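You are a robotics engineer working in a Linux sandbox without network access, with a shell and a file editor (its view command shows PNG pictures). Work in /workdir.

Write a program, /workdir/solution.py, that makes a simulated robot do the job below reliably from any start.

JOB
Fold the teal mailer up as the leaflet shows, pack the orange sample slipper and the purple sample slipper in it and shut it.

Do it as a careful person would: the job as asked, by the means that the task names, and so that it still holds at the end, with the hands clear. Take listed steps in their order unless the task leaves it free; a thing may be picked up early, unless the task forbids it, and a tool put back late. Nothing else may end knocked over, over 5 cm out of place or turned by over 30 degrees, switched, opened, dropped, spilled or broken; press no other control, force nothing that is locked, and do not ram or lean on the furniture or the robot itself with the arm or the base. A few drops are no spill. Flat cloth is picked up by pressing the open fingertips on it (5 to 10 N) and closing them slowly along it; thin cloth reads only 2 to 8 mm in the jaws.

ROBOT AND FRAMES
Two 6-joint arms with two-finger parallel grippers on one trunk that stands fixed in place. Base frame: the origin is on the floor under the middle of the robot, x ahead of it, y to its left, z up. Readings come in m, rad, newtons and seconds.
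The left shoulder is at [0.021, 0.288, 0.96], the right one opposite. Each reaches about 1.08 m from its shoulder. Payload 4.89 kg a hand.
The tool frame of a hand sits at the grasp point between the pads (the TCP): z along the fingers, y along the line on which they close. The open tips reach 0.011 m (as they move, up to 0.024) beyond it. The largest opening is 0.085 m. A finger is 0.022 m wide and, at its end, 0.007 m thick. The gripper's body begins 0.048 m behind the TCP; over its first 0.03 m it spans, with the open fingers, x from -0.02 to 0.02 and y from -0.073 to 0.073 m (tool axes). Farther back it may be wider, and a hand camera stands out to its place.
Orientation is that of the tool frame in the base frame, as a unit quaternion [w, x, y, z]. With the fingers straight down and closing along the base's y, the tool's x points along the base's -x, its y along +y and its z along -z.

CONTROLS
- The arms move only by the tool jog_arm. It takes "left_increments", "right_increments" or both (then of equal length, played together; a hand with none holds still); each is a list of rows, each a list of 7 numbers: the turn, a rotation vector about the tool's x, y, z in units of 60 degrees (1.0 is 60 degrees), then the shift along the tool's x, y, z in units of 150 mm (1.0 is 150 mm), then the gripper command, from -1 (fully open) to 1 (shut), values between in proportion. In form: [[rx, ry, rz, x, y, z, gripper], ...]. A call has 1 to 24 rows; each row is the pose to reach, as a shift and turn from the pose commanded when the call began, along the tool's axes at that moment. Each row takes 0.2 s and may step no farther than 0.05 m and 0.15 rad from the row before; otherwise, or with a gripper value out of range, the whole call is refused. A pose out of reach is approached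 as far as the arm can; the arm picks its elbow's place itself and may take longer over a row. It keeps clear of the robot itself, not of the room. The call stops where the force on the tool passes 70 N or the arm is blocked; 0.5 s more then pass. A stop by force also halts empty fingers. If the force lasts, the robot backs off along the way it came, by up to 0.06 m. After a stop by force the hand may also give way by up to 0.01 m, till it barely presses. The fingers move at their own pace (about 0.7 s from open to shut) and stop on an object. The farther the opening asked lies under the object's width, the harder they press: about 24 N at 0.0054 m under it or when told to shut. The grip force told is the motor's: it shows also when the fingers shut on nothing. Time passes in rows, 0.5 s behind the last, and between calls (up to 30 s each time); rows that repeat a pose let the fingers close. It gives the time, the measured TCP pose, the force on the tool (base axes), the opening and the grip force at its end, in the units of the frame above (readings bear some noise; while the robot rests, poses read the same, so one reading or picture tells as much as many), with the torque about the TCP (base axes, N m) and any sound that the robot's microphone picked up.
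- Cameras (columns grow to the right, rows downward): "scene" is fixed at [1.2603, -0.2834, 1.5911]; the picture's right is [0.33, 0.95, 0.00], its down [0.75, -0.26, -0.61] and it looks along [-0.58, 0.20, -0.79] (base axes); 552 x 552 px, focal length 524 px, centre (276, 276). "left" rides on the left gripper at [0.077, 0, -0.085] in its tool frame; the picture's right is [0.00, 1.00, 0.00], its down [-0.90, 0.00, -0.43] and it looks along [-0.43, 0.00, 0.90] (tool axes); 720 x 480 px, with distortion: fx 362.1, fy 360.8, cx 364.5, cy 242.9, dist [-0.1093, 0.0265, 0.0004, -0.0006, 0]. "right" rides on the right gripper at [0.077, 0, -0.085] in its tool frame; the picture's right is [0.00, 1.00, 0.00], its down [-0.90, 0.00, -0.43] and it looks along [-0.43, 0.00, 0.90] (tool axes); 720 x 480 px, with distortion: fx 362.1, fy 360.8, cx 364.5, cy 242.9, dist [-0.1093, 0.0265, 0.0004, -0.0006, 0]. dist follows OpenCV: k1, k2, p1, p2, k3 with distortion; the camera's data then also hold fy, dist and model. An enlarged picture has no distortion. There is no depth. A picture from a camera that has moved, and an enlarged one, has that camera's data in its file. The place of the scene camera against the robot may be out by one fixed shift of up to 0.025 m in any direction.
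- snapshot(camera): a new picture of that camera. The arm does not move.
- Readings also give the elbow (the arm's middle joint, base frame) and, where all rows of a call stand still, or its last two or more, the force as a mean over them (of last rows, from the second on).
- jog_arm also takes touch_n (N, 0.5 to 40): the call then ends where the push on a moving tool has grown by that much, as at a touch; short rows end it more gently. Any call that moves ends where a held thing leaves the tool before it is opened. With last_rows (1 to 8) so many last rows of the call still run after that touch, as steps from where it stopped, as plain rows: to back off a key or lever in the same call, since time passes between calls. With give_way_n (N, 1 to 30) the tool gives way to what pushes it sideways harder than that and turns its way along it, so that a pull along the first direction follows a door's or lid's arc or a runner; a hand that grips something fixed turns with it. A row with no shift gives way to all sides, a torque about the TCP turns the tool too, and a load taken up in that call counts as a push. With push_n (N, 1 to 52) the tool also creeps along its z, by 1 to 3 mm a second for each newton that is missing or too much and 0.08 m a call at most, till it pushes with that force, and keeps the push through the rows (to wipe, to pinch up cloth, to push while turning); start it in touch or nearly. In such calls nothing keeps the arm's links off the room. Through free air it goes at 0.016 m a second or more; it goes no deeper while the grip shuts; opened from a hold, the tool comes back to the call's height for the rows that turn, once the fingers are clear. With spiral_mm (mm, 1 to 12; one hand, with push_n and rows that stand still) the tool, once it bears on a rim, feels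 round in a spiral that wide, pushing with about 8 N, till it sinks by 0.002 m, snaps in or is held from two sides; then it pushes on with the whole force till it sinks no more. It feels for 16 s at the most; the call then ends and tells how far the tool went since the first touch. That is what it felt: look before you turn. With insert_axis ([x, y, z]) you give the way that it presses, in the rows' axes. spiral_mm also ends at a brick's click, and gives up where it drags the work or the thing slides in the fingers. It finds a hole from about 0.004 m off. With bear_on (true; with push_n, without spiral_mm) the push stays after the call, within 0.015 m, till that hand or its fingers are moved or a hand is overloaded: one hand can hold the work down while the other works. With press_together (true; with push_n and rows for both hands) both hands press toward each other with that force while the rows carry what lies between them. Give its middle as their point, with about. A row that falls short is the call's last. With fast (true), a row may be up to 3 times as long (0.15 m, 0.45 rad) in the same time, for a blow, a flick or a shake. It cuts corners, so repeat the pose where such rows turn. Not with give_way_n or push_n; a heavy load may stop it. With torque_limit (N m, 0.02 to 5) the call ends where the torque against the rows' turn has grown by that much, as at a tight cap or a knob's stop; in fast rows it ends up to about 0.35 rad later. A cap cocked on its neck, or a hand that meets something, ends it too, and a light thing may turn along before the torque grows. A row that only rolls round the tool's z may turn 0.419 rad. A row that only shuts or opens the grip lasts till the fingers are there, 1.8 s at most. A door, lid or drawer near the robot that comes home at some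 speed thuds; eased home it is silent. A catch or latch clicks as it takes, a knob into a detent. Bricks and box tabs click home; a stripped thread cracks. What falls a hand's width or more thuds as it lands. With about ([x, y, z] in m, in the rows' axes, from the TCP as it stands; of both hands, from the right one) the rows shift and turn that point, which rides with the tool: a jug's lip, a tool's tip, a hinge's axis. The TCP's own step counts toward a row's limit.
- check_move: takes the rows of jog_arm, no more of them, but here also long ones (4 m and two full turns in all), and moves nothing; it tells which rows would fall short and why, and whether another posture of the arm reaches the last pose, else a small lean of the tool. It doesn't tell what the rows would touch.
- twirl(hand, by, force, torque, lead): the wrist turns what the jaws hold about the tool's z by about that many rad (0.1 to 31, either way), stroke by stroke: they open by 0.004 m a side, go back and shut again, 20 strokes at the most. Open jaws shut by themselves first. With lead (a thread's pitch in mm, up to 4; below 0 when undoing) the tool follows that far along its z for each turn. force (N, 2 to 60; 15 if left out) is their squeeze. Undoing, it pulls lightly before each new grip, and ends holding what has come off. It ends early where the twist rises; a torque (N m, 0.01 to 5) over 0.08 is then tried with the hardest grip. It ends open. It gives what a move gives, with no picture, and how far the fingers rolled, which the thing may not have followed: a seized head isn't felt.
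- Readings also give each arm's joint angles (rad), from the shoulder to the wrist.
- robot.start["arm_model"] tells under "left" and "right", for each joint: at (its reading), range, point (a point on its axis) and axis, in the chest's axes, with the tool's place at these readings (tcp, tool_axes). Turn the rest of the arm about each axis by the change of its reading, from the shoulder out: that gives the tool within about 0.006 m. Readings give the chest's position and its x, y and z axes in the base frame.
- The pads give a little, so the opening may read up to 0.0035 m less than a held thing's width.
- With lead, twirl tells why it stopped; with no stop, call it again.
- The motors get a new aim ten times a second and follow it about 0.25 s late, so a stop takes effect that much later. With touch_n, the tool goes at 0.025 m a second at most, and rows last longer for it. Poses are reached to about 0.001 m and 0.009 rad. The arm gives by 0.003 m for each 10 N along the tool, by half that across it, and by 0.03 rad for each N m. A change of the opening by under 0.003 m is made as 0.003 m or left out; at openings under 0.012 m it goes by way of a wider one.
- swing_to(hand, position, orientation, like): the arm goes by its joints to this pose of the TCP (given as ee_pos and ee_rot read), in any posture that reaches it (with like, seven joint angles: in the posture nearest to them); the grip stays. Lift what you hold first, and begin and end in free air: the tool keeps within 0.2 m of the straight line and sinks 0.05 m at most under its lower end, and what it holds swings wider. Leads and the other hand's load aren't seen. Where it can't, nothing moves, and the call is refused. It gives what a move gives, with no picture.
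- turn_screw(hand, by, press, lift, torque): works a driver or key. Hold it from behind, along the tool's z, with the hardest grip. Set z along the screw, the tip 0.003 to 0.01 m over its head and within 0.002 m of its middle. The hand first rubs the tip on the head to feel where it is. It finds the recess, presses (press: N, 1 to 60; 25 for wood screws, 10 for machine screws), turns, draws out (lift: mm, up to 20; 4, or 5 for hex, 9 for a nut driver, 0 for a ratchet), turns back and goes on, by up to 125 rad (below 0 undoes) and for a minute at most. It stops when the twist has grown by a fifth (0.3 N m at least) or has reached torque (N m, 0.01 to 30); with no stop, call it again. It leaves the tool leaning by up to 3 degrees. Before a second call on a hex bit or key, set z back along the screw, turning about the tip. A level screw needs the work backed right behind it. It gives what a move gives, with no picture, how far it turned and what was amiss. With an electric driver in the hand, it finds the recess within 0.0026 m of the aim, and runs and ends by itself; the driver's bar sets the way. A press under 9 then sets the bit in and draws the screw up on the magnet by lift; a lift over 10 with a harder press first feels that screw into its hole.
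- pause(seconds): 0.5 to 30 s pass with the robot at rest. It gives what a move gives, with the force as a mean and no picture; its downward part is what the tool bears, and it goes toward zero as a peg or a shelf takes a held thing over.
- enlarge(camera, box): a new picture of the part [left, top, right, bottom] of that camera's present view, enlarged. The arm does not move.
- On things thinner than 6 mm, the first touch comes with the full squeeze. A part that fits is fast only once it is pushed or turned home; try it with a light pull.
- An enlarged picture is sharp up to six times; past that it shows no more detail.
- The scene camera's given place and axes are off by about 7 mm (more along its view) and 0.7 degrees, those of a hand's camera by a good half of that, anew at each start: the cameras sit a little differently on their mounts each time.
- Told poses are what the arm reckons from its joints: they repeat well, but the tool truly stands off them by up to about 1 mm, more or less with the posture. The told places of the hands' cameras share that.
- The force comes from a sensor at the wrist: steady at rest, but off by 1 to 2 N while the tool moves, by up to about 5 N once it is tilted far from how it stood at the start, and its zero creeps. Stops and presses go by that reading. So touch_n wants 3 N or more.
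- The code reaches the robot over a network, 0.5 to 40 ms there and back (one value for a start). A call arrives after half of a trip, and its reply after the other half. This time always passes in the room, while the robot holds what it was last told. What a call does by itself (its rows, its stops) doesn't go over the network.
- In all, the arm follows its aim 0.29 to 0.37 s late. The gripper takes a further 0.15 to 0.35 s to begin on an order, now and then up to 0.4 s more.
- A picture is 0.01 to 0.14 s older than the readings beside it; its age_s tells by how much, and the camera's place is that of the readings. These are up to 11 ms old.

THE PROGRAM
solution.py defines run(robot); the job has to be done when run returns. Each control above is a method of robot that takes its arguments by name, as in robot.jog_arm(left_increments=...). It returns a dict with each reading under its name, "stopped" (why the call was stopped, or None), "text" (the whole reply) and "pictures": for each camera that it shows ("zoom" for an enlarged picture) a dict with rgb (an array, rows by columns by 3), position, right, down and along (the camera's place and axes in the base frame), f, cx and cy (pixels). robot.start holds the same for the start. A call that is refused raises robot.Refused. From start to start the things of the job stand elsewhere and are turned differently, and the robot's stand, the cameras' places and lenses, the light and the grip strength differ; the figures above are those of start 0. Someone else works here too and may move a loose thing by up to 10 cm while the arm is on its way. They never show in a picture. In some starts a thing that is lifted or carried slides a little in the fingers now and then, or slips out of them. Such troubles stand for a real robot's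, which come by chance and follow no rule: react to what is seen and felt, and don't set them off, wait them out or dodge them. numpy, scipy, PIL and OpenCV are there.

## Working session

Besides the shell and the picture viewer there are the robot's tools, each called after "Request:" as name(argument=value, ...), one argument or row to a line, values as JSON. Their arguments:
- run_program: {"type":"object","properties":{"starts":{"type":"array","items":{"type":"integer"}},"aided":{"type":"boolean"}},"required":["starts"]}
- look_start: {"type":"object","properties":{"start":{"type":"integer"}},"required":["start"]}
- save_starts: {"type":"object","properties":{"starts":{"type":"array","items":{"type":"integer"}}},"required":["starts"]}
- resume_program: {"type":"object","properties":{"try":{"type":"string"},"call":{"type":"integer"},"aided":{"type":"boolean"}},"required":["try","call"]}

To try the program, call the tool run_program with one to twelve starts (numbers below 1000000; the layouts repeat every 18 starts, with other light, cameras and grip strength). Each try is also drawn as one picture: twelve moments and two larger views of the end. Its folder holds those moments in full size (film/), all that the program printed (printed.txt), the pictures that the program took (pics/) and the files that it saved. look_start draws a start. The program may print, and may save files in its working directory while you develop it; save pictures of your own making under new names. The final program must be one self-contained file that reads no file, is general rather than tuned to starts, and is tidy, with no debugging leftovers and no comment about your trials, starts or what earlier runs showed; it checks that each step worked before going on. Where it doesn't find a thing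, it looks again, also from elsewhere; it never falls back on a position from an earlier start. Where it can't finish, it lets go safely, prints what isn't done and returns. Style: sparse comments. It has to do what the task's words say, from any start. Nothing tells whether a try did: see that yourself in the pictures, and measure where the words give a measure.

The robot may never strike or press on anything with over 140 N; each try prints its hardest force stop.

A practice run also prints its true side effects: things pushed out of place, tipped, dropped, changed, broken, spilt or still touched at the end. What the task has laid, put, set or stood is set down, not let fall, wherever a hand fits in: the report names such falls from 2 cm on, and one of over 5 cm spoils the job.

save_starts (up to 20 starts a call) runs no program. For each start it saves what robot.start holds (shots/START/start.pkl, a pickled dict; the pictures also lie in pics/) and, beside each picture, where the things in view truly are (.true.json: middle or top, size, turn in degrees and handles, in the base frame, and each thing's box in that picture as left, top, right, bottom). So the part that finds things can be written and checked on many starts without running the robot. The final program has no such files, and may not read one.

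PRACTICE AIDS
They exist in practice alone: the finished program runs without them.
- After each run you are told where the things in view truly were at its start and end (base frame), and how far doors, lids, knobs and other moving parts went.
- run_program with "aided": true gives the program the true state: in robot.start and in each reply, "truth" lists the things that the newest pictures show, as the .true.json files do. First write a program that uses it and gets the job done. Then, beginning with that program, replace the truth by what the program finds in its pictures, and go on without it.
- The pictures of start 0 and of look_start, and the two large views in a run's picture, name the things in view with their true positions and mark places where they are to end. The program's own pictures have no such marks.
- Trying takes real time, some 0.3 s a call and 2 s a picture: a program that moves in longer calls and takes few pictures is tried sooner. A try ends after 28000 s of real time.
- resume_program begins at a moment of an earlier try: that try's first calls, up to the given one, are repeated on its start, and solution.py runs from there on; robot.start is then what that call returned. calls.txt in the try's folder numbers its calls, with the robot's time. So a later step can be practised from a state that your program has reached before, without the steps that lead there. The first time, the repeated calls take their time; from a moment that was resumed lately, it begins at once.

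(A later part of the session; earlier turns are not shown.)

Request:
run_program(
  starts=[258,259,260,261,262,263,264,265,266,267,268,269],
)

```text
start 258: the program ran to its end; ended at 820 s after 488 calls; force stops 0; side effects: none; picture: runs/097_start258/film.png
truly, at the start (base frame, m): teal mailer middle [0.746, -0.161, 0.741], turned -43.0 degrees; orange sample slipper middle [0.459, 0.104, 0.761], turned -86.0 degrees; teal mailer inside top [0.749, -0.158, 0.743], turned -43.0 degrees; purple sample slipper middle [1.091, -0.156, 0.761], turned 99.0 degrees; teal mailer right front ear middle [0.773, -0.32, 0.741], turned to -0.0 degrees (shut 90.0, open 0.0); teal mailer front wall middle [0.679, -0.234, 0.741], turned to 0.0 degrees (shut 90.0, open 0.0); teal mailer right outer wall middle [0.844, -0.251, 0.741], turned to 0.0 degrees (shut 90.0, open 0.0); teal mailer left lid wing middle [0.798, 0.063, 0.741], turned to 0.0 degrees (shut 90.0, open 0.0); teal mailer left front ear middle [0.585, -0.147, 0.741], turned to -0.0 degrees (shut 90.0, open 0.0); teal mailer left back ear middle [0.719, -0.002, 0.741], turned to 0.0 degrees (shut 90.0, open 0.0); teal mailer right wall top middle [0.871, -0.276, 0.741], turned to 0.0 degrees (shut 90.0, open 0.0); teal mailer left inner wall middle [0.596, -0.022, 0.741], turned to 0.0 degrees (shut 90.0, open 0.0); teal mailer right inner wall middle [0.897, -0.3, 0.741], turned to 0.0 degrees (shut 90.0, open 0.0); teal mailer left wall top middle [0.622, -0.046, 0.741], turned to 0.0 degrees (shut 90.0, open 0.0); mailer leaflet middle [0.976, 0.239, 0.873], turned -38.0 degrees; teal mailer left outer wall middle [0.648, -0.071, 0.741], turned to 0.0 degrees (shut 90.0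, open 0.0)
truly, at the end (base frame, m): teal mailer middle [0.512, 0.018, 0.741], turned -89.0 degrees; teal mailer left wall top middle [0.51, 0.116, 0.806], turned to 91.3 degrees (shut 90.0, open 0.0); teal mailer right wall top middle [0.515, -0.08, 0.806], turned to 93.3 degrees (shut 90.0, open 0.0); teal mailer right lid wing middle [0.514, -0.072, 0.78], turned to 90.0 degrees (shut 90.0, open 0.0); teal mailer left lid wing middle [0.51, 0.107, 0.78], turned to 90.9 degrees (shut 90.0, open 0.0); teal mailer right outer wall middle [0.515, -0.083, 0.774], turned to 89.6 degrees (shut 90.0, open 0.0); teal mailer left outer wall middle [0.51, 0.119, 0.774], turned to 89.6 degrees (shut 90.0, open 0.0); teal mailer left inner wall middle [0.51, 0.112, 0.774], turned to 88.1 degrees (shut 90.0, open 0.0); teal mailer right inner wall middle [0.515, -0.076, 0.774], turned to 86.1 degrees (shut 90.0, open 0.0); teal mailer lid middle [0.513, 0.018, 0.804], turned to 91.0 degrees (shut 90.0, open 0.0); teal mailer front wall middle [0.444, 0.016, 0.774], turned to 89.3 degrees (shut 90.0, open 0.0); teal mailer tuck flap middle [0.448, 0.016, 0.773], turned to 88.6 degrees (shut 90.0, open 0.0); teal mailer back wall middle [0.579, 0.019, 0.774], turned to 91.0 degrees (shut 90.0, open 0.0)
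truly, parts that move: teal mailer right front ear turns from 90 (shut) to 0 (open) degrees: -0 at the start, -78.9 to 170.1 on the way, 89.6 at the end; teal mailer front wall turns from 90 (shut) to 0 (open) degrees: 0 at the start, 0 to 162 on the way, 89.3 at the end; teal mailer right outer wall turns from 90 (shut) to 0 (open) degrees: 0 at the start, 0 to 90.4 on the way, 89.6 at the end; teal mailer left lid wing turns from 90 (shut) to 0 (open) degrees: 0 at the start, 0 to 172 on the way, 90.9 at the end; teal mailer left front ear turns from 90 (shut) to 0 (open) degrees: -0 at the start, -78.9 to 168.3 on the way, 89.6 at the end; teal mailer left back ear turns from 90 (shut) to 0 (open) degrees: 0 at the start, -71.5 to 167.6 on the way, 89.6 at the end; teal mailer right wall top turns from 90 (shut) to 0 (open) degrees: 0 at the start, 0 to 99.5 on the way, 93.3 at the end; teal mailer left inner wall turns from 90 (shut) to 0 (open) degrees: 0 at the start, 0 to 105.9 on the way, 88.1 at the end
The mailer is folded, packed and shut.

start 259: the program ran to its end; ended at 886 s after 520 calls; force stops 0; side effects: none; picture: runs/097_start259/film.png
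truly, at the start (base frame, m): teal mailer middle [0.805, 0.007, 0.741], turned 46.0 degrees; orange sample slipper middle [0.405, 0.052, 0.761], turned -176.0 degrees; teal mailer inside top [0.802, 0.01, 0.743], turned 46.0 degrees; purple sample slipper middle [1.013, -0.065, 0.761], turned -48.0 degrees; teal mailer left inner wall middle [0.664, -0.141, 0.741], turned to 0.0 degrees (shut 90.0, open 0.0); mailer leaflet middle [0.68, 0.409, 0.873], turned -8.0 degrees; teal mailer left wall top middle [0.688, -0.115, 0.741], turned to 0.0 degrees (shut 90.0, open 0.0); teal mailer tuck flap middle [0.593, 0.21, 0.741], turned to -0.0 degrees (shut 90.0, open 0.0); teal mailer left outer wall middle [0.713, -0.089, 0.741], turned to 0.0 degrees (shut 90.0, open 0.0); teal mailer left front ear middle [0.788, -0.153, 0.741], turned to -0.0 degrees (shut 90.0, open 0.0); teal mailer lid middle [0.662, 0.144, 0.741], turned to 0.0 degrees (shut 90.0, open 0.0); teal mailer left lid wing middle [0.582, 0.063, 0.741], turned to 0.0 degrees (shut 90.0, open 0.0); teal mailer left back ear middle [0.646, -0.017, 0.741], turned to 0.0 degrees (shut 90.0, open 0.0); teal mailer right lid wing middle [0.739, 0.228, 0.741], turned to 0.0 degrees (shut 90.0, open 0.0); teal mailer back wall middle [0.733, 0.076, 0.741], turned to -0.0 degrees (shut 90.0, open 0.0)
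truly, at the end (base frame, m): teal mailer middle [0.487, -0.061, 0.741], turned -99.0 degrees; teal mailer right wall top middle [0.472, -0.157, 0.806], turned to 93.6 degrees (shut 90.0, open 0.0); teal mailer left wall top middle [0.503, 0.036, 0.807], turned to 89.2 degrees (shut 90.0, open 0.0); teal mailer right lid wing middle [0.473, -0.149, 0.78], turned to 90.6 degrees (shut 90.0, open 0.0); teal mailer right front ear middle [0.435, -0.151, 0.773], turned to 89.6 degrees (shut 90.0, open 0.0); teal mailer left lid wing middle [0.501, 0.028, 0.78], turned to 90.6 degrees (shut 90.0, open 0.0); teal mailer right outer wall middle [0.472, -0.16, 0.774], turned to 89.6 degrees (shut 90.0, open 0.0); teal mailer left outer wall middle [0.503, 0.039, 0.774], turned to 89.6 degrees (shut 90.0, open 0.0); teal mailer right inner wall middle [0.473, -0.153, 0.774], turned to 85.8 degrees (shut 90.0, open 0.0); teal mailer left inner wall middle [0.502, 0.032, 0.775], turned to 90.2 degrees (shut 90.0, open 0.0); teal mailer lid middle [0.488, -0.061, 0.804], turned to 91.0 degrees (shut 90.0, open 0.0); teal mailer front wall middle [0.42, -0.05, 0.774], turned to 89.3 degrees (shut 90.0, open 0.0); teal mailer tuck flap middle [0.423, -0.051, 0.773], turned to 88.6 degrees (shut 90.0, open 0.0); teal mailer back wall middle [0.554, -0.071, 0.774], turned to 91.0 degrees (shut 90.0, open 0.0)
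truly, parts that move: teal mailer left inner wall turns from 90 (shut) to 0 (open) degrees: 0 at the start, 0 to 115.9 on the way, 90.2 at the end; teal mailer left wall top turns from 90 (shut) to 0 (open) degrees: 0 at the start, 0 to 89.7 on the way, 89.2 at the end; teal mailer tuck flap turns from 90 (shut) to 0 (open) degrees: -0 at the start, -0 to 113.8 on the way, 88.6 at the end; teal mailer left outer wall turns from 90 (shut) to 0 (open) degrees: 0 at the start, -0.1 to 90.3 on the way, 89.6 at the end; teal mailer left front ear turns from 90 (shut) to 0 (open) degrees: -0 at the start, -78.9 to 167.6 on the way, 89.6 at the end; teal mailer lid turns from 90 (shut) to 0 (open) degrees: 0 at the start, -9.8 to 91 on the way, 91 at the end; teal mailer left lid wing turns from 90 (shut) to 0 (open) degrees: 0 at the start, 0 to 172 on the way, 90.6 at the end; teal mailer left back ear turns from 90 (shut) to 0 (open) degrees: 0 at the start, -64.1 to 167.8 on the way, 89.6 at the end
packing the slippers: the slipper has been moved
The mailer is folded, packed and shut.

start 260: the program ran to its end; ended at 875 s after 485 calls; force stops 0; side effects: none; picture: runs/097_start260/film.png
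truly, at the start (base frame, m): teal mailer middle [0.709, -0.325, 0.741], turned -44.0 degrees; orange sample slipper middle [0.427, -0.06, 0.761], turned 153.0 degrees; teal mailer inside top [0.712, -0.322, 0.743], turned -44.0 degrees; purple sample slipper middle [0.908, -0.556, 0.761], turned -43.0 degrees; teal mailer front wall middle [0.64, -0.397, 0.741], turned to 0.0 degrees (shut 90.0, open 0.0); teal mailer right front ear middle [0.733, -0.484, 0.741], turned to -0.0 degrees (shut 90.0, open 0.0); teal mailer left front ear middle [0.548, -0.308, 0.741], turned to -0.0 degrees (shut 90.0, open 0.0); teal mailer left inner wall middle [0.561, -0.184, 0.741], turned to 0.0 degrees (shut 90.0, open 0.0); teal mailer left wall top middle [0.586, -0.208, 0.741], turned to 0.0 degrees (shut 90.0, open 0.0); teal mailer left back ear middle [0.684, -0.165, 0.741], turned to 0.0 degrees (shut 90.0, open 0.0); teal mailer left outer wall middle [0.612, -0.233, 0.741], turned to 0.0 degrees (shut 90.0, open 0.0); teal mailer left lid wing middle [0.764, -0.101, 0.741], turned to 0.0 degrees (shut 90.0, open 0.0); teal mailer right outer wall middle [0.805, -0.417, 0.741], turned to 0.0 degrees (shut 90.0, open 0.0); teal mailer right wall top middle [0.831, -0.442, 0.741], turned to 0.0 degrees (shut 90.0, open 0.0); teal mailer right inner wall middle [0.857, -0.466, 0.741], turned to 0.0 degrees (shut 90.0, open 0.0); teal mailer back wall middle [0.778, -0.252, 0.741], turned to -0.0 degrees (shut 90.0, open 0.0)
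truly, at the end (base frame, m): teal mailer middle [0.496, -0.031, 0.741], turned -88.0 degrees; teal mailer left wall top middle [0.494, 0.066, 0.806], turned to 92.5 degrees (shut 90.0, open 0.0); teal mailer right wall top middle [0.499, -0.129, 0.806], turned to 93.0 degrees (shut 90.0, open 0.0); teal mailer right lid wing middle [0.498, -0.12, 0.78], turned to 90.9 degrees (shut 90.0, open 0.0); teal mailer left lid wing middle [0.494, 0.058, 0.78], turned to 91.0 degrees (shut 90.0, open 0.0); teal mailer left outer wall middle [0.494, 0.07, 0.774], turned to 89.6 degrees (shut 90.0, open 0.0); teal mailer right outer wall middle [0.499, -0.132, 0.774], turned to 89.6 degrees (shut 90.0, open 0.0); teal mailer right inner wall middle [0.499, -0.125, 0.774], turned to 86.4 degrees (shut 90.0, open 0.0); teal mailer left inner wall middle [0.494, 0.062, 0.774], turned to 86.8 degrees (shut 90.0, open 0.0); teal mailer lid middle [0.497, -0.031, 0.804], turned to 91.0 degrees (shut 90.0, open 0.0); teal mailer front wall middle [0.428, -0.033, 0.774], turned to 89.3 degrees (shut 90.0, open 0.0); teal mailer tuck flap middle [0.431, -0.033, 0.773], turned to 88.6 degrees (shut 90.0, open 0.0); teal mailer back wall middle [0.563, -0.03, 0.774], turned to 91.0 degrees (shut 90.0, open 0.0)
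truly, parts that move: teal mailer front wall turns from 90 (shut) to 0 (open) degrees: 0 at the start, 0 to 162.1 on the way, 89.3 at the end; teal mailer right front ear turns from 90 (shut) to 0 (open) degrees: -0 at the start, -78.9 to 167 on the way, 89.6 at the end; teal mailer left front ear turns from 90 (shut) to 0 (open) degrees: -0 at the start, -78.9 to 167.4 on the way, 89.6 at the end; teal mailer left inner wall turns from 90 (shut) to 0 (open) degrees: 0 at the start, 0 to 107.3 on the way, 86.8 at the end; teal mailer left wall top turns from 90 (shut) to 0 (open) degrees: 0 at the start, 0 to 99.1 on the way, 92.5 at the end; teal mailer left back ear turns from 90 (shut) to 0 (open) degrees: 0 at the start, -67.7 to 168.8 on the way, 89.6 at the end; teal mailer left outer wall turns from 90 (shut) to 0 (open) degrees: 0 at the start, 0 to 90.4 on the way, 89.6 at the end; teal mailer left lid wing turns from 90 (shut) to 0 (open) degrees: 0 at the start, 0 to 172 on the way, 91 at the end
packing the slippers: the slipper has been moved
The mailer is folded, packed and shut.

start 261: the program ran to its end; ended at 814 s after 503 calls; force stops 0; side effects: none; picture: runs/097_start261/film.png
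truly, at the start (base frame, m): teal mailer middle [0.831, 0.201, 0.741], turned 61.0 degrees; orange sample slipper middle [0.461, 0.15, 0.761], turned -39.0 degrees; teal mailer inside top [0.828, 0.203, 0.743], turned 61.0 degrees; purple sample slipper middle [1.103, 0.227, 0.761], turned -4.0 degrees; teal mailer tuck flap middle [0.576, 0.345, 0.741], turned to -0.0 degrees (shut 90.0, open 0.0); teal mailer lid middle [0.658, 0.299, 0.741], turned to 0.0 degrees (shut 90.0, open 0.0); teal mailer left lid wing middle [0.601, 0.2, 0.741], turned to 0.0 degrees (shut 90.0, open 0.0); teal mailer right lid wing middle [0.713, 0.399, 0.741], turned to 0.0 degrees (shut 90.0, open 0.0); teal mailer left inner wall middle [0.731, 0.023, 0.741], turned to 0.0 degrees (shut 90.0, open 0.0); teal mailer back wall middle [0.744, 0.251, 0.741], turned to -0.0 degrees (shut 90.0, open 0.0); teal mailer left wall top middle [0.748, 0.054, 0.741], turned to 0.0 degrees (shut 90.0, open 0.0); teal mailer left back ear middle [0.682, 0.138, 0.741], turned to 0.0 degrees (shut 90.0, open 0.0); teal mailer left outer wall middle [0.766, 0.085, 0.741], turned to 0.0 degrees (shut 90.0, open 0.0); teal mailer right back ear middle [0.808, 0.361, 0.741], turned to 0.0 degrees (shut 90.0, open 0.0); mailer leaflet middle [0.779, 0.593, 0.873], turned 0.0 degrees; teal mailer left front ear middle [0.854, 0.042, 0.741], turned to -0.0 degrees (shut 90.0, open 0.0)
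truly, at the end (base frame, m): teal mailer middle [0.492, 0.061, 0.741], turned -87.0 degrees; teal mailer right wall top middle [0.497, -0.037, 0.807], turned to 89.5 degrees (shut 90.0, open 0.0); teal mailer left wall top middle [0.488, 0.159, 0.806], turned to 91.0 degrees (shut 90.0, open 0.0); teal mailer right lid wing middle [0.496, -0.029, 0.78], turned to 89.1 degrees (shut 90.0, open 0.0); teal mailer left lid wing middle [0.488, 0.15, 0.78], turned to 90.6 degrees (shut 90.0, open 0.0); teal mailer right outer wall middle [0.497, -0.04, 0.774], turned to 89.6 degrees (shut 90.0, open 0.0); teal mailer left outer wall middle [0.487, 0.162, 0.774], turned to 89.6 degrees (shut 90.0, open 0.0); teal mailer right inner wall middle [0.497, -0.033, 0.775], turned to 89.8 degrees (shut 90.0, open 0.0); teal mailer left inner wall middle [0.488, 0.155, 0.774], turned to 88.4 degrees (shut 90.0, open 0.0); teal mailer lid middle [0.493, 0.061, 0.804], turned to 91.0 degrees (shut 90.0, open 0.0); teal mailer front wall middle [0.424, 0.058, 0.774], turned to 89.3 degrees (shut 90.0, open 0.0); teal mailer tuck flap middle [0.428, 0.058, 0.773], turned to 88.6 degrees (shut 90.0, open 0.0); teal mailer back wall middle [0.559, 0.064, 0.774], turned to 91.0 degrees (shut 90.0, open 0.0)
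truly, parts that move: teal mailer tuck flap turns from 90 (shut) to 0 (open) degrees: -0 at the start, -0 to 113.6 on the way, 88.6 at the end; teal mailer lid turns from 90 (shut) to 0 (open) degrees: 0 at the start, -12.9 to 91 on the way, 91 at the end; teal mailer left lid wing turns from 90 (shut) to 0 (open) degrees: 0 at the start, 0 to 172 on the way, 90.6 at the end; teal mailer right lid wing turns from 90 (shut) to 0 (open) degrees: 0 at the start, 0 to 167.5 on the way, 89.1 at the end; teal mailer left inner wall turns from 90 (shut) to 0 (open) degrees: 0 at the start, 0 to 109.4 on the way, 88.4 at the end; teal mailer back wall turns from 90 (shut) to 0 (open) degrees: -0 at the start, -0 to 162.5 on the way, 91 at the end; teal mailer left wall top turns from 90 (shut) to 0 (open) degrees: 0 at the start, 0 to 99 on the way, 91 at the end; teal mailer left back ear turns from 90 (shut) to 0 (open) degrees: 0 at the start, -76.1 to 166.2 on the way, 89.6 at the end
The mailer is folded, packed and shut.

start 262: the program ran to its end; ended at 874 s after 550 calls; force stops 0; side effects: none; picture: runs/097_start262/film.png
truly, at the start (base frame, m): teal mailer middle [0.674, -0.112, 0.741], turned -89.0 degrees; orange sample slipper middle [0.34, 0.062, 0.761], turned 6.0 degrees; teal mailer inside top [0.678, -0.112, 0.743], turned -89.0 degrees; purple sample slipper middle [0.9, -0.351, 0.761], turned -177.0 degrees; teal mailer right inner wall middle [0.679, -0.316, 0.741], turned to 0.0 degrees (shut 90.0, open 0.0); teal mailer right wall top middle [0.678, -0.281, 0.741], turned to 0.0 degrees (shut 90.0, open 0.0); teal mailer left front ear middle [0.573, 0.014, 0.741], turned to -0.0 degrees (shut 90.0, open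 0.0); teal mailer right front ear middle [0.578, -0.242, 0.741], turned to -0.0 degrees (shut 90.0, open 0.0); teal mailer left inner wall middle [0.67, 0.093, 0.741], turned to 0.0 degrees (shut 90.0, open 0.0); teal mailer left wall top middle [0.671, 0.058, 0.741], turned to 0.0 degrees (shut 90.0, open 0.0); teal mailer right outer wall middle [0.677, -0.245, 0.741], turned to 0.0 degrees (shut 90.0, open 0.0); teal mailer left outer wall middle [0.672, 0.022, 0.741], turned to 0.0 degrees (shut 90.0, open 0.0); teal mailer right back ear middle [0.776, -0.238, 0.741], turned to 0.0 degrees (shut 90.0, open 0.0); teal mailer front wall middle [0.575, -0.114, 0.741], turned to 0.0 degrees (shut 90.0, open 0.0); teal mailer left back ear middle [0.77, 0.018, 0.741], turned to 0.0 degrees (shut 90.0, open 0.0); teal mailer right lid wing middle [0.877, -0.222, 0.741], turned to 0.0 degrees (shut 90.0, open 0.0)
truly, at the end (base frame, m): teal mailer middle [0.498, 0.019, 0.741], turned -90.0 degrees; teal mailer left wall top middle [0.498, 0.116, 0.806], turned to 92.0 degrees (shut 90.0, open 0.0); teal mailer right wall top middle [0.498, -0.079, 0.806], turned to 92.6 degrees (shut 90.0, open 0.0); teal mailer left lid wing middle [0.498, 0.108, 0.78], turned to 90.6 degrees (shut 90.0, open 0.0); teal mailer right lid wing middle [0.498, -0.071, 0.78], turned to 90.4 degrees (shut 90.0, open 0.0); teal mailer left outer wall middle [0.498, 0.12, 0.774], turned to 89.6 degrees (shut 90.0, open 0.0); teal mailer right outer wall middle [0.498, -0.083, 0.774], turned to 89.6 degrees (shut 90.0, open 0.0); teal mailer left inner wall middle [0.498, 0.112, 0.774], turned to 87.4 degrees (shut 90.0, open 0.0); teal mailer right inner wall middle [0.498, -0.075,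 0.774], turned to 86.8 degrees (shut 90.0, open 0.0); teal mailer lid middle [0.498, 0.019, 0.804], turned to 91.2 degrees (shut 90.0, open 0.0); teal mailer front wall middle [0.43, 0.018, 0.774], turned to 89.3 degrees (shut 90.0, open 0.0); teal mailer tuck flap middle [0.433, 0.018, 0.773], turned to 88.4 degrees (shut 90.0, open 0.0); teal mailer back wall middle [0.565, 0.019, 0.774], turned to 90.8 degrees (shut 90.0, open 0.0)
truly, parts that move: teal mailer right inner wall turns from 90 (shut) to 0 (open) degrees: 0 at the start, 0 to 107.8 on the way, 86.8 at the end; teal mailer right wall top turns from 90 (shut) to 0 (open) degrees: 0 at the start, 0 to 98.5 on the way, 92.6 at the end; teal mailer left front ear turns from 90 (shut) to 0 (open) degrees: -0 at the start, -78.9 to 168.5 on the way, 89.6 at the end; teal mailer right front ear turns from 90 (shut) to 0 (open) degrees: -0 at the start, -78.9 to 168 on the way, 89.6 at the end; teal mailer left inner wall turns from 90 (shut) to 0 (open) degrees: 0 at the start, 0 to 106.4 on the way, 87.4 at the end; teal mailer left wall top turns from 90 (shut) to 0 (open) degrees: 0 at the start, 0 to 99.4 on the way, 92 at the end; teal mailer right outer wall turns from 90 (shut) to 0 (open) degrees: 0 at the start, 0 to 90.4 on the way, 89.6 at the end; teal mailer left outer wall turns from 90 (shut) to 0 (open) degrees: 0 at the start, -0.1 to 90.4 on the way, 89.6 at the end
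packing the slippers: a move was stopped (stopped in row 2 (left hand): the held thing left the tool; the commanded pose is now the measured one)
packing the slippers: a move was stopped (stopped in row 2 (left hand): the held thing left the tool; the commanded pose is now the measured one)
packing the slippers: a move was stopped (stopped in row 2 (left hand): the held thing left the tool; the commanded pose is now the measured one)
packing the slippers: a move was stopped (stopped in row 2 (left hand): the held thing left the tool; the commanded pose is now the measured one)
packing the slippers: a move was stopped (stopped in row 2 (left hand): the held thing left the tool; the commanded pose is now the measured one)
packing the slippers: a move was stopped (stopped in row 2 (left hand): the held thing left the tool; the commanded pose is now the measured one)
packing the slippers: a move was stopped (stopped in row 2 (left hand): the held thing left the tool; the commanded pose is now the measured one)
The mailer is folded, packed and shut.

start 263: the program ran to its end; ended at 777 s after 451 calls; force stops 0; side effects: none; picture: runs/097_start263/film.png
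truly, at the start (base frame, m): teal mailer middle [0.716, -0.053, 0.741], turned 5.0 degrees; orange sample slipper middle [0.396, 0.114, 0.761], turned -58.0 degrees; teal mailer inside top [0.716, -0.05, 0.743], turned 5.0 degrees; purple sample slipper middle [0.952, 0.162, 0.761], turned -20.0 degrees; teal mailer left lid wing middle [0.585, 0.136, 0.741], turned to 0.0 degrees (shut 90.0, open 0.0); teal mailer left front ear middle [0.598, -0.163, 0.741], turned to -0.0 degrees (shut 90.0, open 0.0); teal mailer left inner wall middle [0.513, -0.071, 0.741], turned to 0.0 degrees (shut 90.0, open 0.0); teal mailer tuck flap middle [0.691, 0.239, 0.741], turned to -0.0 degrees (shut 90.0, open 0.0); teal mailer left wall top middle [0.548, -0.068, 0.741], turned to 0.0 degrees (shut 90.0, open 0.0); teal mailer left back ear middle [0.58, 0.034, 0.741], turned to 0.0 degrees (shut 90.0, open 0.0); teal mailer lid middle [0.699, 0.144, 0.741], turned to -0.0 degrees (shut 90.0, open 0.0); teal mailer left outer wall middle [0.583, -0.065, 0.741], turned to 0.0 degrees (shut 90.0, open 0.0); mailer leaflet middle [0.709, 0.435, 0.873], turned 4.0 degrees; teal mailer front wall middle [0.725, -0.153, 0.741], turned to 0.0 degrees (shut 90.0, open 0.0); teal mailer back wall middle [0.708, 0.046, 0.741], turned to -0.0 degrees (shut 90.0, open 0.0); teal mailer right lid wing middle [0.812, 0.156, 0.741], turned to 0.0 degrees (shut 90.0, open 0.0)
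truly, at the end (base frame, m): teal mailer middle [0.486, -0.042, 0.741], turned -99.0 degrees; teal mailer right wall top middle [0.471, -0.139, 0.806], turned to 93.1 degrees (shut 90.0, open 0.0); teal mailer left wall top middle [0.5, 0.054, 0.806], turned to 92.0 degrees (shut 90.0, open 0.0); teal mailer right lid wing middle [0.472, -0.13, 0.78], turned to 90.9 degrees (shut 90.0, open 0.0); teal mailer left lid wing middle [0.499, 0.046, 0.78], turned to 91.1 degrees (shut 90.0, open 0.0); teal mailer right outer wall middle [0.47, -0.142, 0.774], turned to 89.6 degrees (shut 90.0, open 0.0); teal mailer right inner wall middle [0.472, -0.135, 0.774], turned to 86.3 degrees (shut 90.0, open 0.0); teal mailer left outer wall middle [0.501, 0.057, 0.774], turned to 89.6 degrees (shut 90.0, open 0.0); teal mailer left inner wall middle [0.5, 0.05, 0.774], turned to 87.3 degrees (shut 90.0, open 0.0); teal mailer lid middle [0.486, -0.042, 0.804], turned to 91.0 degrees (shut 90.0, open 0.0); teal mailer front wall middle [0.419, -0.032, 0.774], turned to 89.3 degrees (shut 90.0, open 0.0); teal mailer tuck flap middle [0.422, -0.033, 0.773], turned to 88.6 degrees (shut 90.0, open 0.0); teal mailer back wall middle [0.552, -0.052, 0.774], turned to 91.0 degrees (shut 90.0, open 0.0)
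truly, parts that move: teal mailer left lid wing turns from 90 (shut) to 0 (open) degrees: 0 at the start, 0 to 172 on the way, 91.1 at the end; teal mailer left front ear turns from 90 (shut) to 0 (open) degrees: -0 at the start, -78.9 to 171.4 on the way, 89.6 at the end; teal mailer left inner wall turns from 90 (shut) to 0 (open) degrees: 0 at the start, 0 to 106.8 on the way, 87.3 at the end; teal mailer tuck flap turns from 90 (shut) to 0 (open) degrees: -0 at the start, -0 to 113.1 on the way, 88.6 at the end; teal mailer left wall top turns from 90 (shut) to 0 (open) degrees: 0 at the start, 0 to 99.4 on the way, 92 at the end; teal mailer left back ear turns from 90 (shut) to 0 (open) degrees: 0 at the start, -72 to 165 on the way, 89.6 at the end; teal mailer lid turns from 90 (shut) to 0 (open) degrees: -0 at the start, -11.7 to 91 on the way, 91 at the end; teal mailer left outer wall turns from 90 (shut) to 0 (open) degrees: 0 at the start, -0.1 to 90.4 on the way, 89.6 at the end
The mailer is folded, packed and shut.

start 264: the program ran to its end; ended at 969 s after 566 calls; force stops 0; side effects: none; picture: runs/097_start264/film.png
truly, at the start (base frame, m): teal mailer middle [0.749, 0.092, 0.741], turned 41.0 degrees; orange sample slipper middle [0.415, -0.026, 0.761], turned 172.0 degrees; teal mailer inside top [0.747, 0.096, 0.743], turned 41.0 degrees; purple sample slipper middle [0.982, 0.007, 0.761], turned 149.0 degrees; teal mailer tuck flap middle [0.558, 0.315, 0.741], turned to -0.0 degrees (shut 90.0, open 0.0); mailer leaflet middle [0.707, 0.479, 0.873], turned -6.0 degrees; teal mailer lid middle [0.62, 0.243, 0.741], turned to 0.0 degrees (shut 90.0, open 0.0); teal mailer left lid wing middle [0.533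, 0.17, 0.741], turned to 0.0 degrees (shut 90.0, open 0.0); teal mailer right lid wing middle [0.705, 0.318, 0.741], turned to 0.0 degrees (shut 90.0, open 0.0); teal mailer left inner wall middle [0.594, -0.041, 0.741], turned to 0.0 degrees (shut 90.0, open 0.0); teal mailer back wall middle [0.684, 0.168, 0.741], turned to -0.0 degrees (shut 90.0, open 0.0); teal mailer left wall top middle [0.621, -0.018, 0.741], turned to 0.0 degrees (shut 90.0, open 0.0); teal mailer left back ear middle [0.588, 0.084, 0.741], turned to 0.0 degrees (shut 90.0, open 0.0); teal mailer right back ear middle [0.782, 0.251, 0.741], turned to 0.0 degrees (shut 90.0, open 0.0); teal mailer left front ear middle [0.717, -0.066, 0.741], turned to -0.0 degrees (shut 90.0, open 0.0); teal mailer left outer wall middle [0.648, 0.006, 0.741], turned to 0.0 degrees (shut 90.0, open 0.0)
truly, at the end (base frame, m): teal mailer middle [0.499, 0.016, 0.741], turned -88.0 degrees; teal mailer right wall top middle [0.502, -0.081, 0.806], turned to 93.1 degrees (shut 90.0, open 0.0); teal mailer left wall top middle [0.496, 0.114, 0.806], turned to 91.0 degrees (shut 90.0, open 0.0); teal mailer right lid wing middle [0.501, -0.073, 0.78], turned to 91.2 degrees (shut 90.0, open 0.0); teal mailer left lid wing middle [0.497, 0.106, 0.78], turned to 90.1 degrees (shut 90.0, open 0.0); teal mailer right outer wall middle [0.502, -0.085, 0.774], turned to 89.6 degrees (shut 90.0, open 0.0); teal mailer left outer wall middle [0.496, 0.117, 0.774], turned to 89.6 degrees (shut 90.0, open 0.0); teal mailer right inner wall middle [0.502, -0.077, 0.774], turned to 86.2 degrees (shut 90.0, open 0.0); teal mailer left inner wall middle [0.497, 0.11, 0.774], turned to 88.4 degrees (shut 90.0, open 0.0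); teal mailer lid middle [0.5, 0.016, 0.804], turned to 91.1 degrees (shut 90.0, open 0.0); teal mailer front wall middle [0.431, 0.015, 0.774], turned to 89.3 degrees (shut 90.0, open 0.0); teal mailer tuck flap middle [0.434, 0.015, 0.773], turned to 88.5 degrees (shut 90.0, open 0.0); teal mailer back wall middle [0.566, 0.018, 0.774], turned to 90.9 degrees (shut 90.0, open 0.0)
truly, parts that move: teal mailer tuck flap turns from 90 (shut) to 0 (open) degrees: -0 at the start, -0 to 113 on the way, 88.5 at the end; teal mailer lid turns from 90 (shut) to 0 (open) degrees: 0 at the start, -11.7 to 91.1 on the way, 91.1 at the end; teal mailer left lid wing turns from 90 (shut) to 0 (open) degrees: 0 at the start, 0 to 172 on the way, 90.1 at the end; teal mailer right lid wing turns from 90 (shut) to 0 (open) degrees: 0 at the start, 0 to 172 on the way, 91.2 at the end; teal mailer left inner wall turns from 90 (shut) to 0 (open) degrees: 0 at the start, -0.5 to 110.8 on the way, 88.4 at the end; teal mailer back wall turns from 90 (shut) to 0 (open) degrees: -0 at the start, -0 to 161.7 on the way, 90.9 at the end; teal mailer left wall top turns from 90 (shut) to 0 (open) degrees: 0 at the start, 0 to 98.1 on the way, 91 at the end; teal mailer left back ear turns from 90 (shut) to 0 (open) degrees: 0 at the start, -72 to 166.4 on the way, 89.6 at the end
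packing the slippers: a move was stopped (stopped in row 10 (right hand): the held thing left the tool; the commanded pose is now the measured one)
The mailer is folded, packed and shut.

start 265: the program ran to its end; ended at 819 s after 492 calls; force stops 1, the hardest at 70 N; side effects: none; picture: runs/097_start265/film.png
truly, at the start (base frame, m): teal mailer middle [0.779, 0.025, 0.741], turned 13.0 degrees; orange sample slipper middle [0.4, -0.007, 0.761], turned -103.0 degrees; teal mailer inside top [0.778, 0.029, 0.743], turned 13.0 degrees; purple sample slipper middle [1.065, 0.185, 0.761], turned 26.0 degrees; teal mailer left inner wall middle [0.58, -0.02, 0.741], turned to 0.0 degrees (shut 90.0, open 0.0); teal mailer left front ear middle [0.676, -0.099, 0.741], turned to -0.0 degrees (shut 90.0, open 0.0); mailer leaflet middle [0.713, 0.483, 0.873], turned -1.0 degrees; teal mailer left wall top middle [0.614, -0.012, 0.741], turned to 0.0 degrees (shut 90.0, open 0.0); teal mailer left outer wall middle [0.649, -0.004, 0.741], turned to 0.0 degrees (shut 90.0, open 0.0); teal mailer left lid wing middle [0.624, 0.195, 0.741], turned to 0.0 degrees (shut 90.0, open 0.0); teal mailer tuck flap middle [0.715, 0.311, 0.741], turned to -0.0 degrees (shut 90.0, open 0.0); teal mailer lid middle [0.736, 0.219, 0.741], turned to -0.0 degrees (shut 90.0, open 0.0); teal mailer left back ear middle [0.633, 0.093, 0.741], turned to 0.0 degrees (shut 90.0, open 0.0); teal mailer front wall middle [0.801, -0.072, 0.741], turned to 0.0 degrees (shut 90.0, open 0.0); teal mailer back wall middle [0.757, 0.123, 0.741], turned to -0.0 degrees (shut 90.0, open 0.0)
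truly, at the end (base frame, m): teal mailer middle [0.489, -0.002, 0.741], turned -89.0 degrees; teal mailer left wall top middle [0.488, 0.096, 0.806], turned to 92.0 degrees (shut 90.0, open 0.0); teal mailer right wall top middle [0.491, -0.099, 0.806], turned to 91.4 degrees (shut 90.0, open 0.0); teal mailer left lid wing middle [0.488, 0.087, 0.78], turned to 91.1 degrees (shut 90.0, open 0.0); teal mailer right lid wing middle [0.49, -0.091, 0.78], turned to 90.9 degrees (shut 90.0, open 0.0); teal mailer left outer wall middle [0.488, 0.099, 0.774], turned to 89.6 degrees (shut 90.0, open 0.0); teal mailer right outer wall middle [0.491, -0.103, 0.774], turned to 89.6 degrees (shut 90.0, open 0.0); teal mailer left inner wall middle [0.488, 0.092, 0.774], turned to 87.3 degrees (shut 90.0, open 0.0); teal mailer right inner wall middle [0.491, -0.096, 0.774], turned to 88.0 degrees (shut 90.0, open 0.0); teal mailer lid middle [0.49, -0.002, 0.804], turned to 91.0 degrees (shut 90.0, open 0.0); teal mailer right back ear middle [0.527, -0.099, 0.772], turned to 89.6 degrees (shut 90.0, open 0.0); teal mailer front wall middle [0.421, -0.003, 0.774], turned to 89.3 degrees (shut 90.0, open 0.0); teal mailer tuck flap middle [0.424, -0.003, 0.773], turned to 88.6 degrees (shut 90.0, open 0.0); teal mailer back wall middle [0.556, -0.001, 0.774], turned to 91.0 degrees (shut 90.0, open 0.0)
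truly, parts that move: teal mailer left inner wall turns from 90 (shut) to 0 (open) degrees: 0 at the start, 0 to 110.5 on the way, 87.3 at the end; teal mailer left front ear turns from 90 (shut) to 0 (open) degrees: -0 at the start, -78.9 to 169.2 on the way, 89.6 at the end; teal mailer left wall top turns from 90 (shut) to 0 (open) degrees: 0 at the start, 0 to 99.2 on the way, 92 at the end; teal mailer left outer wall turns from 90 (shut) to 0 (open) degrees: 0 at the start, 0 to 90.4 on the way, 89.6 at the end; teal mailer left lid wing turns from 90 (shut) to 0 (open) degrees: 0 at the start, 0 to 172 on the way, 91.1 at the end; teal mailer tuck flap turns from 90 (shut) to 0 (open) degrees: -0 at the start, -0 to 113.7 on the way, 88.6 at the end; teal mailer lid turns from 90 (shut) to 0 (open) degrees: -0 at the start, -11.4 to 91 on the way, 91 at the end; teal mailer left back ear turns from 90 (shut) to 0 (open) degrees: 0 at the start, -71.2 to 166.4 on the way, 89.6 at the end
folding the front wall: a move was stopped (stopped in row 3 (left hand): the force on the tool passed its limit at 70 N (the readings are from after the stop); the commanded pose is now the measured one)
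packing the slippers: a move was stopped (stopped in row 6 (left hand): the held thing left the tool; the commanded pose is now the measured one)
The mailer is folded, packed and shut.

start 266: the program ran to its end; ended at 761 s after 447 calls; force stops 0; side effects: none; picture: runs/097_start266/film.png
truly, at the start (base frame, m): teal mailer middle [0.732, 0.121, 0.741], turned 14.0 degrees; orange sample slipper middle [0.388, 0.255, 0.761], turned 83.0 degrees; teal mailer inside top [0.731, 0.125, 0.743], turned 14.0 degrees; purple sample slipper middle [1.028, 0.281, 0.761], turned -6.0 degrees; teal mailer left lid wing middle [0.574, 0.287, 0.741], turned to 0.0 degrees (shut 90.0, open 0.0); teal mailer tuck flap middle [0.662, 0.405, 0.741], turned to -0.0 degrees (shut 90.0, open 0.0); teal mailer left front ear middle [0.632, -0.006, 0.741], turned to -0.0 degrees (shut 90.0, open 0.0); mailer leaflet middle [0.715, 0.627, 0.873], turned 3.0 degrees; teal mailer lid middle [0.685, 0.313, 0.741], turned to -0.0 degrees (shut 90.0, open 0.0); teal mailer front wall middle [0.756, 0.024, 0.741], turned to 0.0 degrees (shut 90.0, open 0.0); teal mailer left back ear middle [0.585, 0.186, 0.741], turned to 0.0 degrees (shut 90.0, open 0.0); teal mailer left outer wall middle [0.603, 0.089, 0.741], turned to 0.0 degrees (shut 90.0, open 0.0); teal mailer left wall top middle [0.568, 0.08, 0.741], turned to 0.0 degrees (shut 90.0, open 0.0); teal mailer left inner wall middle [0.534, 0.071, 0.741], turned to 0.0 degrees (shut 90.0, open 0.0); teal mailer back wall middle [0.708, 0.218, 0.741], turned to -0.0 degrees (shut 90.0, open 0.0); teal mailer right lid wing middle [0.795, 0.342, 0.741], turned to 0.0 degrees (shut 90.0, open 0.0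)
truly, at the end (base frame, m): teal mailer middle [0.473, 0.094, 0.741], turned -91.0 degrees; teal mailer right wall top middle [0.472, -0.004, 0.806], turned to 91.2 degrees (shut 90.0, open 0.0); teal mailer left wall top middle [0.474, 0.191, 0.806], turned to 91.0 degrees (shut 90.0, open 0.0); teal mailer right lid wing middle [0.472, 0.004, 0.78], turned to 90.9 degrees (shut 90.0, open 0.0); teal mailer right outer wall middle [0.472, -0.007, 0.774], turned to 89.6 degrees (shut 90.0, open 0.0); teal mailer left lid wing middle [0.474, 0.183, 0.78], turned to 90.3 degrees (shut 90.0, open 0.0); teal mailer right inner wall middle [0.472, 0.0, 0.774], turned to 88.2 degrees (shut 90.0, open 0.0); teal mailer left outer wall middle [0.474, 0.195, 0.774], turned to 89.6 degrees (shut 90.0, open 0.0); teal mailer lid middle [0.473, 0.094, 0.804], turned to 91.3 degrees (shut 90.0, open 0.0); teal mailer left inner wall middle [0.474, 0.187, 0.774], turned to 88.4 degrees (shut 90.0, open 0.0); teal mailer right back ear middle [0.508, -0.004, 0.772], turned to 89.6 degrees (shut 90.0, open 0.0); teal mailer front wall middle [0.405, 0.094, 0.774], turned to 89.3 degrees (shut 90.0, open 0.0); teal mailer tuck flap middle [0.408, 0.094, 0.773], turned to 88.3 degrees (shut 90.0, open 0.0); teal mailer back wall middle [0.54, 0.093, 0.774], turned to 90.7 degrees (shut 90.0, open 0.0)
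truly, parts that move: teal mailer left lid wing turns from 90 (shut) to 0 (open) degrees: 0 at the start, 0 to 171.7 on the way, 90.3 at the end; teal mailer tuck flap turns from 90 (shut) to 0 (open) degrees: -0 at the start, -0 to 114.3 on the way, 88.3 at the end; teal mailer left front ear turns from 90 (shut) to 0 (open) degrees: -0 at the start, -78.9 to 168 on the way, 89.6 at the end; teal mailer lid turns from 90 (shut) to 0 (open) degrees: -0 at the start, -9.7 to 91.3 on the way, 91.3 at the end; teal mailer front wall turns from 90 (shut) to 0 (open) degrees: 0 at the start, 0 to 162.1 on the way, 89.3 at the end; teal mailer left back ear turns from 90 (shut) to 0 (open) degrees: 0 at the start, -64.8 to 165.5 on the way, 89.6 at the end; teal mailer left outer wall turns from 90 (shut) to 0 (open) degrees: 0 at the start, -0.1 to 90.4 on the way, 89.6 at the end; teal mailer left wall top turns from 90 (shut) to 0 (open) degrees: 0 at the start, 0 to 99.1 on the way, 91 at the end
The mailer is folded, packed and shut.

start 267: the program ran to its end; ended at 849 s after 500 calls; force stops 0; side effects: none; picture: runs/097_start267/film.png
truly, at the start (base frame, m): teal mailer middle [0.729, 0.195, 0.741], turned 35.0 degrees; orange sample slipper middle [0.405, 0.159, 0.761], turned 123.0 degrees; teal mailer inside top [0.727, 0.198, 0.743], turned 35.0 degrees; purple sample slipper middle [1.037, 0.318, 0.761], turned -74.0 degrees; teal mailer left front ear middle [0.681, 0.041, 0.741], turned to -0.0 degrees (shut 90.0, open 0.0); teal mailer left inner wall middle [0.562, 0.077, 0.741], turned to 0.0 degrees (shut 90.0, open 0.0); teal mailer left wall top middle [0.591, 0.098, 0.741], turned to 0.0 degrees (shut 90.0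, open 0.0); teal mailer left outer wall middle [0.62, 0.118, 0.741], turned to 0.0 degrees (shut 90.0, open 0.0); teal mailer front wall middle [0.787, 0.113, 0.741], turned to 0.0 degrees (shut 90.0, open 0.0); mailer leaflet middle [0.652, 0.613, 0.873], turned 4.0 degrees; teal mailer tuck flap middle [0.561, 0.435, 0.741], turned to -0.0 degrees (shut 90.0, open 0.0); teal mailer lid middle [0.615, 0.357, 0.741], turned to -0.0 degrees (shut 90.0, open 0.0); teal mailer left back ear middle [0.568, 0.202, 0.741], turned to 0.0 degrees (shut 90.0, open 0.0); teal mailer right lid wing middle [0.708, 0.424, 0.741], turned to 0.0 degrees (shut 90.0, open 0.0); teal mailer left lid wing middle [0.521, 0.293, 0.741], turned to 0.0 degrees (shut 90.0, open 0.0); teal mailer back wall middle [0.672, 0.277, 0.741], turned to -0.0 degrees (shut 90.0, open 0.0)
truly, at the end (base frame, m): teal mailer middle [0.452, 0.109, 0.741], turned -91.0 degrees; teal mailer right wall top middle [0.451, 0.012, 0.807], turned to 90.3 degrees (shut 90.0, open 0.0); teal mailer left wall top middle [0.453, 0.207, 0.806], turned to 91.8 degrees (shut 90.0, open 0.0); teal mailer right lid wing middle [0.451, 0.02, 0.78], turned to 90.8 degrees (shut 90.0, open 0.0); teal mailer left lid wing middle [0.453, 0.198, 0.78], turned to 90.6 degrees (shut 90.0, open 0.0); teal mailer right outer wall middle [0.451, 0.008, 0.774], turned to 89.6 degrees (shut 90.0, open 0.0); teal mailer left outer wall middle [0.453, 0.21, 0.774], turned to 89.6 degrees (shut 90.0, open 0.0); teal mailer right inner wall middle [0.451, 0.015, 0.774], turned to 89.1 degrees (shut 90.0, open 0.0); teal mailer left inner wall middle [0.453, 0.203, 0.774], turned to 87.5 degrees (shut 90.0, open 0.0); teal mailer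 lid middle [0.453, 0.109, 0.804], turned to 91.1 degrees (shut 90.0, open 0.0); teal mailer right back ear middle [0.488, 0.011, 0.772], turned to 89.6 degrees (shut 90.0, open 0.0); teal mailer front wall middle [0.384, 0.11, 0.774], turned to 89.3 degrees (shut 90.0, open 0.0); teal mailer tuck flap middle [0.387, 0.11, 0.773], turned to 88.5 degrees (shut 90.0, open 0.0); teal mailer back wall middle [0.519, 0.109, 0.774], turned to 90.9 degrees (shut 90.0, open 0.0)
truly, parts that move: teal mailer left front ear turns from 90 (shut) to 0 (open) degrees: -0 at the start, -78.9 to 168 on the way, 89.6 at the end; teal mailer left inner wall turns from 90 (shut) to 0 (open) degrees: 0 at the start, 0 to 109.8 on the way, 87.5 at the end; teal mailer left wall top turns from 90 (shut) to 0 (open) degrees: 0 at the start, 0 to 99.5 on the way, 91.8 at the end; teal mailer left outer wall turns from 90 (shut) to 0 (open) degrees: 0 at the start, -0.1 to 90.4 on the way, 89.6 at the end; teal mailer front wall turns from 90 (shut) to 0 (open) degrees: 0 at the start, 0 to 162.1 on the way, 89.3 at the end; teal mailer tuck flap turns from 90 (shut) to 0 (open) degrees: -0 at the start, -0 to 113.8 on the way, 88.5 at the end; teal mailer lid turns from 90 (shut) to 0 (open) degrees: -0 at the start, -10 to 91.1 on the way, 91.1 at the end; teal mailer left back ear turns from 90 (shut) to 0 (open) degrees: 0 at the start, -67.3 to 167.3 on the way, 89.6 at the end
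The mailer is folded, packed and shut.

start 268: the program ran to its end; ended at 791 s after 479 calls; force stops 0; side effects: none; picture: runs/097_start268/film.png
truly, at the start (base frame, m): teal mailer middle [0.693, -0.048, 0.741], turned 56.0 degrees; orange sample slipper middle [0.363, 0.027, 0.761], turned -125.0 degrees; teal mailer inside top [0.69, -0.046, 0.743], turned 56.0 degrees; purple sample slipper middle [0.947, -0.03, 0.761], turned -10.0 degrees; teal mailer left inner wall middle [0.578, -0.218, 0.741], turned to 0.0 degrees (shut 90.0, open 0.0); teal mailer left wall top middle [0.598, -0.188, 0.741], turned to 0.0 degrees (shut 90.0, open 0.0); teal mailer left outer wall middle [0.618, -0.159, 0.741], turned to 0.0 degrees (shut 90.0, open 0.0); teal mailer left back ear middle [0.54, -0.099, 0.741], turned to 0.0 degrees (shut 90.0, open 0.0); teal mailer right lid wing middle [0.592, 0.158, 0.741], turned to 0.0 degrees (shut 90.0, open 0.0); teal mailer left front ear middle [0.703, -0.21, 0.741], turned to -0.0 degrees (shut 90.0, open 0.0); teal mailer left lid wing middle [0.464, -0.03, 0.741], turned to 0.0 degrees (shut 90.0, open 0.0); teal mailer tuck flap middle [0.451, 0.117, 0.741], turned to 0.0 degrees (shut 90.0, open 0.0); teal mailer lid middle [0.529, 0.063, 0.741], turned to -0.0 degrees (shut 90.0, open 0.0); teal mailer back wall middle [0.61, 0.008, 0.741], turned to -0.0 degrees (shut 90.0, open 0.0); teal mailer right back ear middle [0.684, 0.113, 0.741], turned to 0.0 degrees (shut 90.0, open 0.0); mailer leaflet middle [0.765, 0.386, 0.873], turned -3.0 degrees
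truly, at the end (base frame, m): teal mailer middle [0.473, -0.086, 0.741], turned -98.0 degrees; teal mailer right wall top middle [0.46, -0.183, 0.806], turned to 91.9 degrees (shut 90.0, open 0.0); teal mailer left wall top middle [0.487, 0.011, 0.806], turned to 92.2 degrees (shut 90.0, open 0.0); teal mailer right lid wing middle [0.461, -0.174, 0.78], turned to 90.9 degrees (shut 90.0, open 0.0); teal mailer left lid wing middle [0.485, 0.002, 0.78], turned to 91.2 degrees (shut 90.0, open 0.0); teal mailer right outer wall middle [0.46, -0.186, 0.774], turned to 89.6 degrees (shut 90.0, open 0.0); teal mailer left outer wall middle [0.487, 0.014, 0.774], turned to 89.6 degrees (shut 90.0, open 0.0); teal mailer right inner wall middle [0.461, -0.179, 0.774], turned to 87.4 degrees (shut 90.0, open 0.0); teal mailer left inner wall middle [0.486, 0.007, 0.774], turned to 87.2 degrees (shut 90.0, open 0.0); teal mailer lid middle [0.474, -0.086, 0.804], turned to 91.0 degrees (shut 90.0, open 0.0); teal mailer right back ear middle [0.496, -0.188, 0.772], turned to 89.6 degrees (shut 90.0, open 0.0); teal mailer front wall middle [0.406, -0.077, 0.774], turned to 89.3 degrees (shut 90.0, open 0.0); teal mailer tuck flap middle [0.409, -0.077, 0.773], turned to 88.6 degrees (shut 90.0, open 0.0); teal mailer back wall middle [0.54, -0.095, 0.774], turned to 91.0 degrees (shut 90.0, open 0.0)
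truly, parts that move: teal mailer left inner wall turns from 90 (shut) to 0 (open) degrees: 0 at the start, 0 to 110.7 on the way, 87.2 at the end; teal mailer left wall top turns from 90 (shut) to 0 (open) degrees: 0 at the start, 0 to 99 on the way, 92.2 at the end; teal mailer left outer wall turns from 90 (shut) to 0 (open) degrees: 0 at the start, 0 to 90.4 on the way, 89.6 at the end; teal mailer left back ear turns from 90 (shut) to 0 (open) degrees: 0 at the start, -71.3 to 166 on the way, 89.6 at the end; teal mailer right lid wing turns from 90 (shut) to 0 (open) degrees: 0 at the start, 0 to 172 on the way, 90.9 at the end; teal mailer left front ear turns from 90 (shut) to 0 (open) degrees: -0 at the start, -78.9 to 169.4 on the way, 89.6 at the end; teal mailer left lid wing turns from 90 (shut) to 0 (open) degrees: 0 at the start, 0 to 172 on the way, 91.2 at the end; teal mailer tuck flap turns from 90 (shut) to 0 (open) degrees: 0 at the start, 0 to 112.9 on the way, 88.6 at the end
packing the slippers: a move was stopped (stopped in row 24 (left hand): the held thing left the tool; the commanded pose is now the measured one)
packing the slippers: a move was stopped (stopped in row 2 (left hand): the held thing left the tool; the commanded pose is now the measured one)
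The mailer is folded, packed and shut.

start 269: the program ran to its end; ended at 817 s after 488 calls; force stops 0; side effects: none; picture: runs/097_start269/film.png
truly, at the start (base frame, m): teal mailer middle [0.802, -0.006, 0.741], turned 41.0 degrees; orange sample slipper middle [0.399, -0.01, 0.761], turned -145.0 degrees; teal mailer inside top [0.799, -0.003, 0.743], turned 41.0 degrees; purple sample slipper middle [1.039, -0.03, 0.761], turned -7.0 degrees; mailer leaflet middle [0.719, 0.472, 0.873], turned 1.0 degrees; teal mailer right lid wing middle [0.757, 0.22, 0.741], turned to 0.0 degrees (shut 90.0, open 0.0); teal mailer tuck flap middle [0.61, 0.216, 0.741], turned to -0.0 degrees (shut 90.0, open 0.0); teal mailer left inner wall middle [0.647, -0.14, 0.741], turned to 0.0 degrees (shut 90.0, open 0.0); teal mailer lid middle [0.672, 0.144, 0.741], turned to 0.0 degrees (shut 90.0, open 0.0); teal mailer left wall top middle [0.673, -0.117, 0.741], turned to 0.0 degrees (shut 90.0, open 0.0); teal mailer left outer wall middle [0.701, -0.093, 0.741], turned to 0.0 degrees (shut 90.0, open 0.0); teal mailer right back ear middle [0.834, 0.152, 0.741], turned to 0.0 degrees (shut 90.0, open 0.0); teal mailer left back ear middle [0.64, -0.015, 0.741], turned to 0.0 degrees (shut 90.0, open 0.0); teal mailer left front ear middle [0.769, -0.164, 0.741], turned to -0.0 degrees (shut 90.0, open 0.0); teal mailer back wall middle [0.736, 0.07, 0.741], turned to -0.0 degrees (shut 90.0, open 0.0); teal mailer left lid wing middle [0.585, 0.071, 0.741], turned to 0.0 degrees (shut 90.0, open 0.0)
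truly, at the end (base frame, m): teal mailer middle [0.474, 0.001, 0.741], turned -89.0 degrees; teal mailer left wall top middle [0.473, 0.098, 0.806], turned to 92.0 degrees (shut 90.0, open 0.0); teal mailer right wall top middle [0.476, -0.097, 0.807], turned to 89.9 degrees (shut 90.0, open 0.0); teal mailer left lid wing middle [0.473, 0.09, 0.78], turned to 90.8 degrees (shut 90.0, open 0.0); teal mailer right lid wing middle [0.476, -0.089, 0.78], turned to 90.6 degrees (shut 90.0, open 0.0); teal mailer left outer wall middle [0.473, 0.102, 0.774], turned to 89.6 degrees (shut 90.0, open 0.0); teal mailer right outer wall middle [0.476, -0.1, 0.774], turned to 89.6 degrees (shut 90.0, open 0.0); teal mailer left inner wall middle [0.473, 0.094, 0.774], turned to 87.4 degrees (shut 90.0, open 0.0); teal mailer right inner wall middle [0.476, -0.093, 0.774], turned to 89.4 degrees (shut 90.0, open 0.0); teal mailer lid middle [0.475, 0.001, 0.804], turned to 91.1 degrees (shut 90.0, open 0.0); teal mailer right back ear middle [0.512, -0.096, 0.772], turned to 89.6 degrees (shut 90.0, open 0.0); teal mailer front wall middle [0.406, 0.0, 0.774], turned to 89.3 degrees (shut 90.0, open 0.0); teal mailer tuck flap middle [0.41, 0.0, 0.773], turned to 88.5 degrees (shut 90.0, open 0.0); teal mailer back wall middle [0.541, 0.002, 0.774], turned to 90.9 degrees (shut 90.0, open 0.0)
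truly, parts that move: teal mailer right lid wing turns from 90 (shut) to 0 (open) degrees: 0 at the start, 0 to 171.9 on the way, 90.6 at the end; teal mailer tuck flap turns from 90 (shut) to 0 (open) degrees: -0 at the start, -0 to 113 on the way, 88.5 at the end; teal mailer left inner wall turns from 90 (shut) to 0 (open) degrees: 0 at the start, 0 to 110.7 on the way, 87.4 at the end; teal mailer lid turns from 90 (shut) to 0 (open) degrees: 0 at the start, -10.5 to 91.1 on the way, 91.1 at the end; teal mailer left wall top turns from 90 (shut) to 0 (open) degrees: 0 at the start, 0 to 99.4 on the way, 92 at the end; teal mailer left outer wall turns from 90 (shut) to 0 (open) degrees: 0 at the start, -0.1 to 90.4 on the way, 89.6 at the end; teal mailer right back ear turns from 90 (shut) to 0 (open) degrees: 0 at the start, -67.8 to 165.7 on the way, 89.6 at the end; teal mailer left back ear turns from 90 (shut) to 0 (open) degrees: 0 at the start, -67.8 to 166.7 on the way, 89.6 at the end
The mailer is folded, packed and shut.
```

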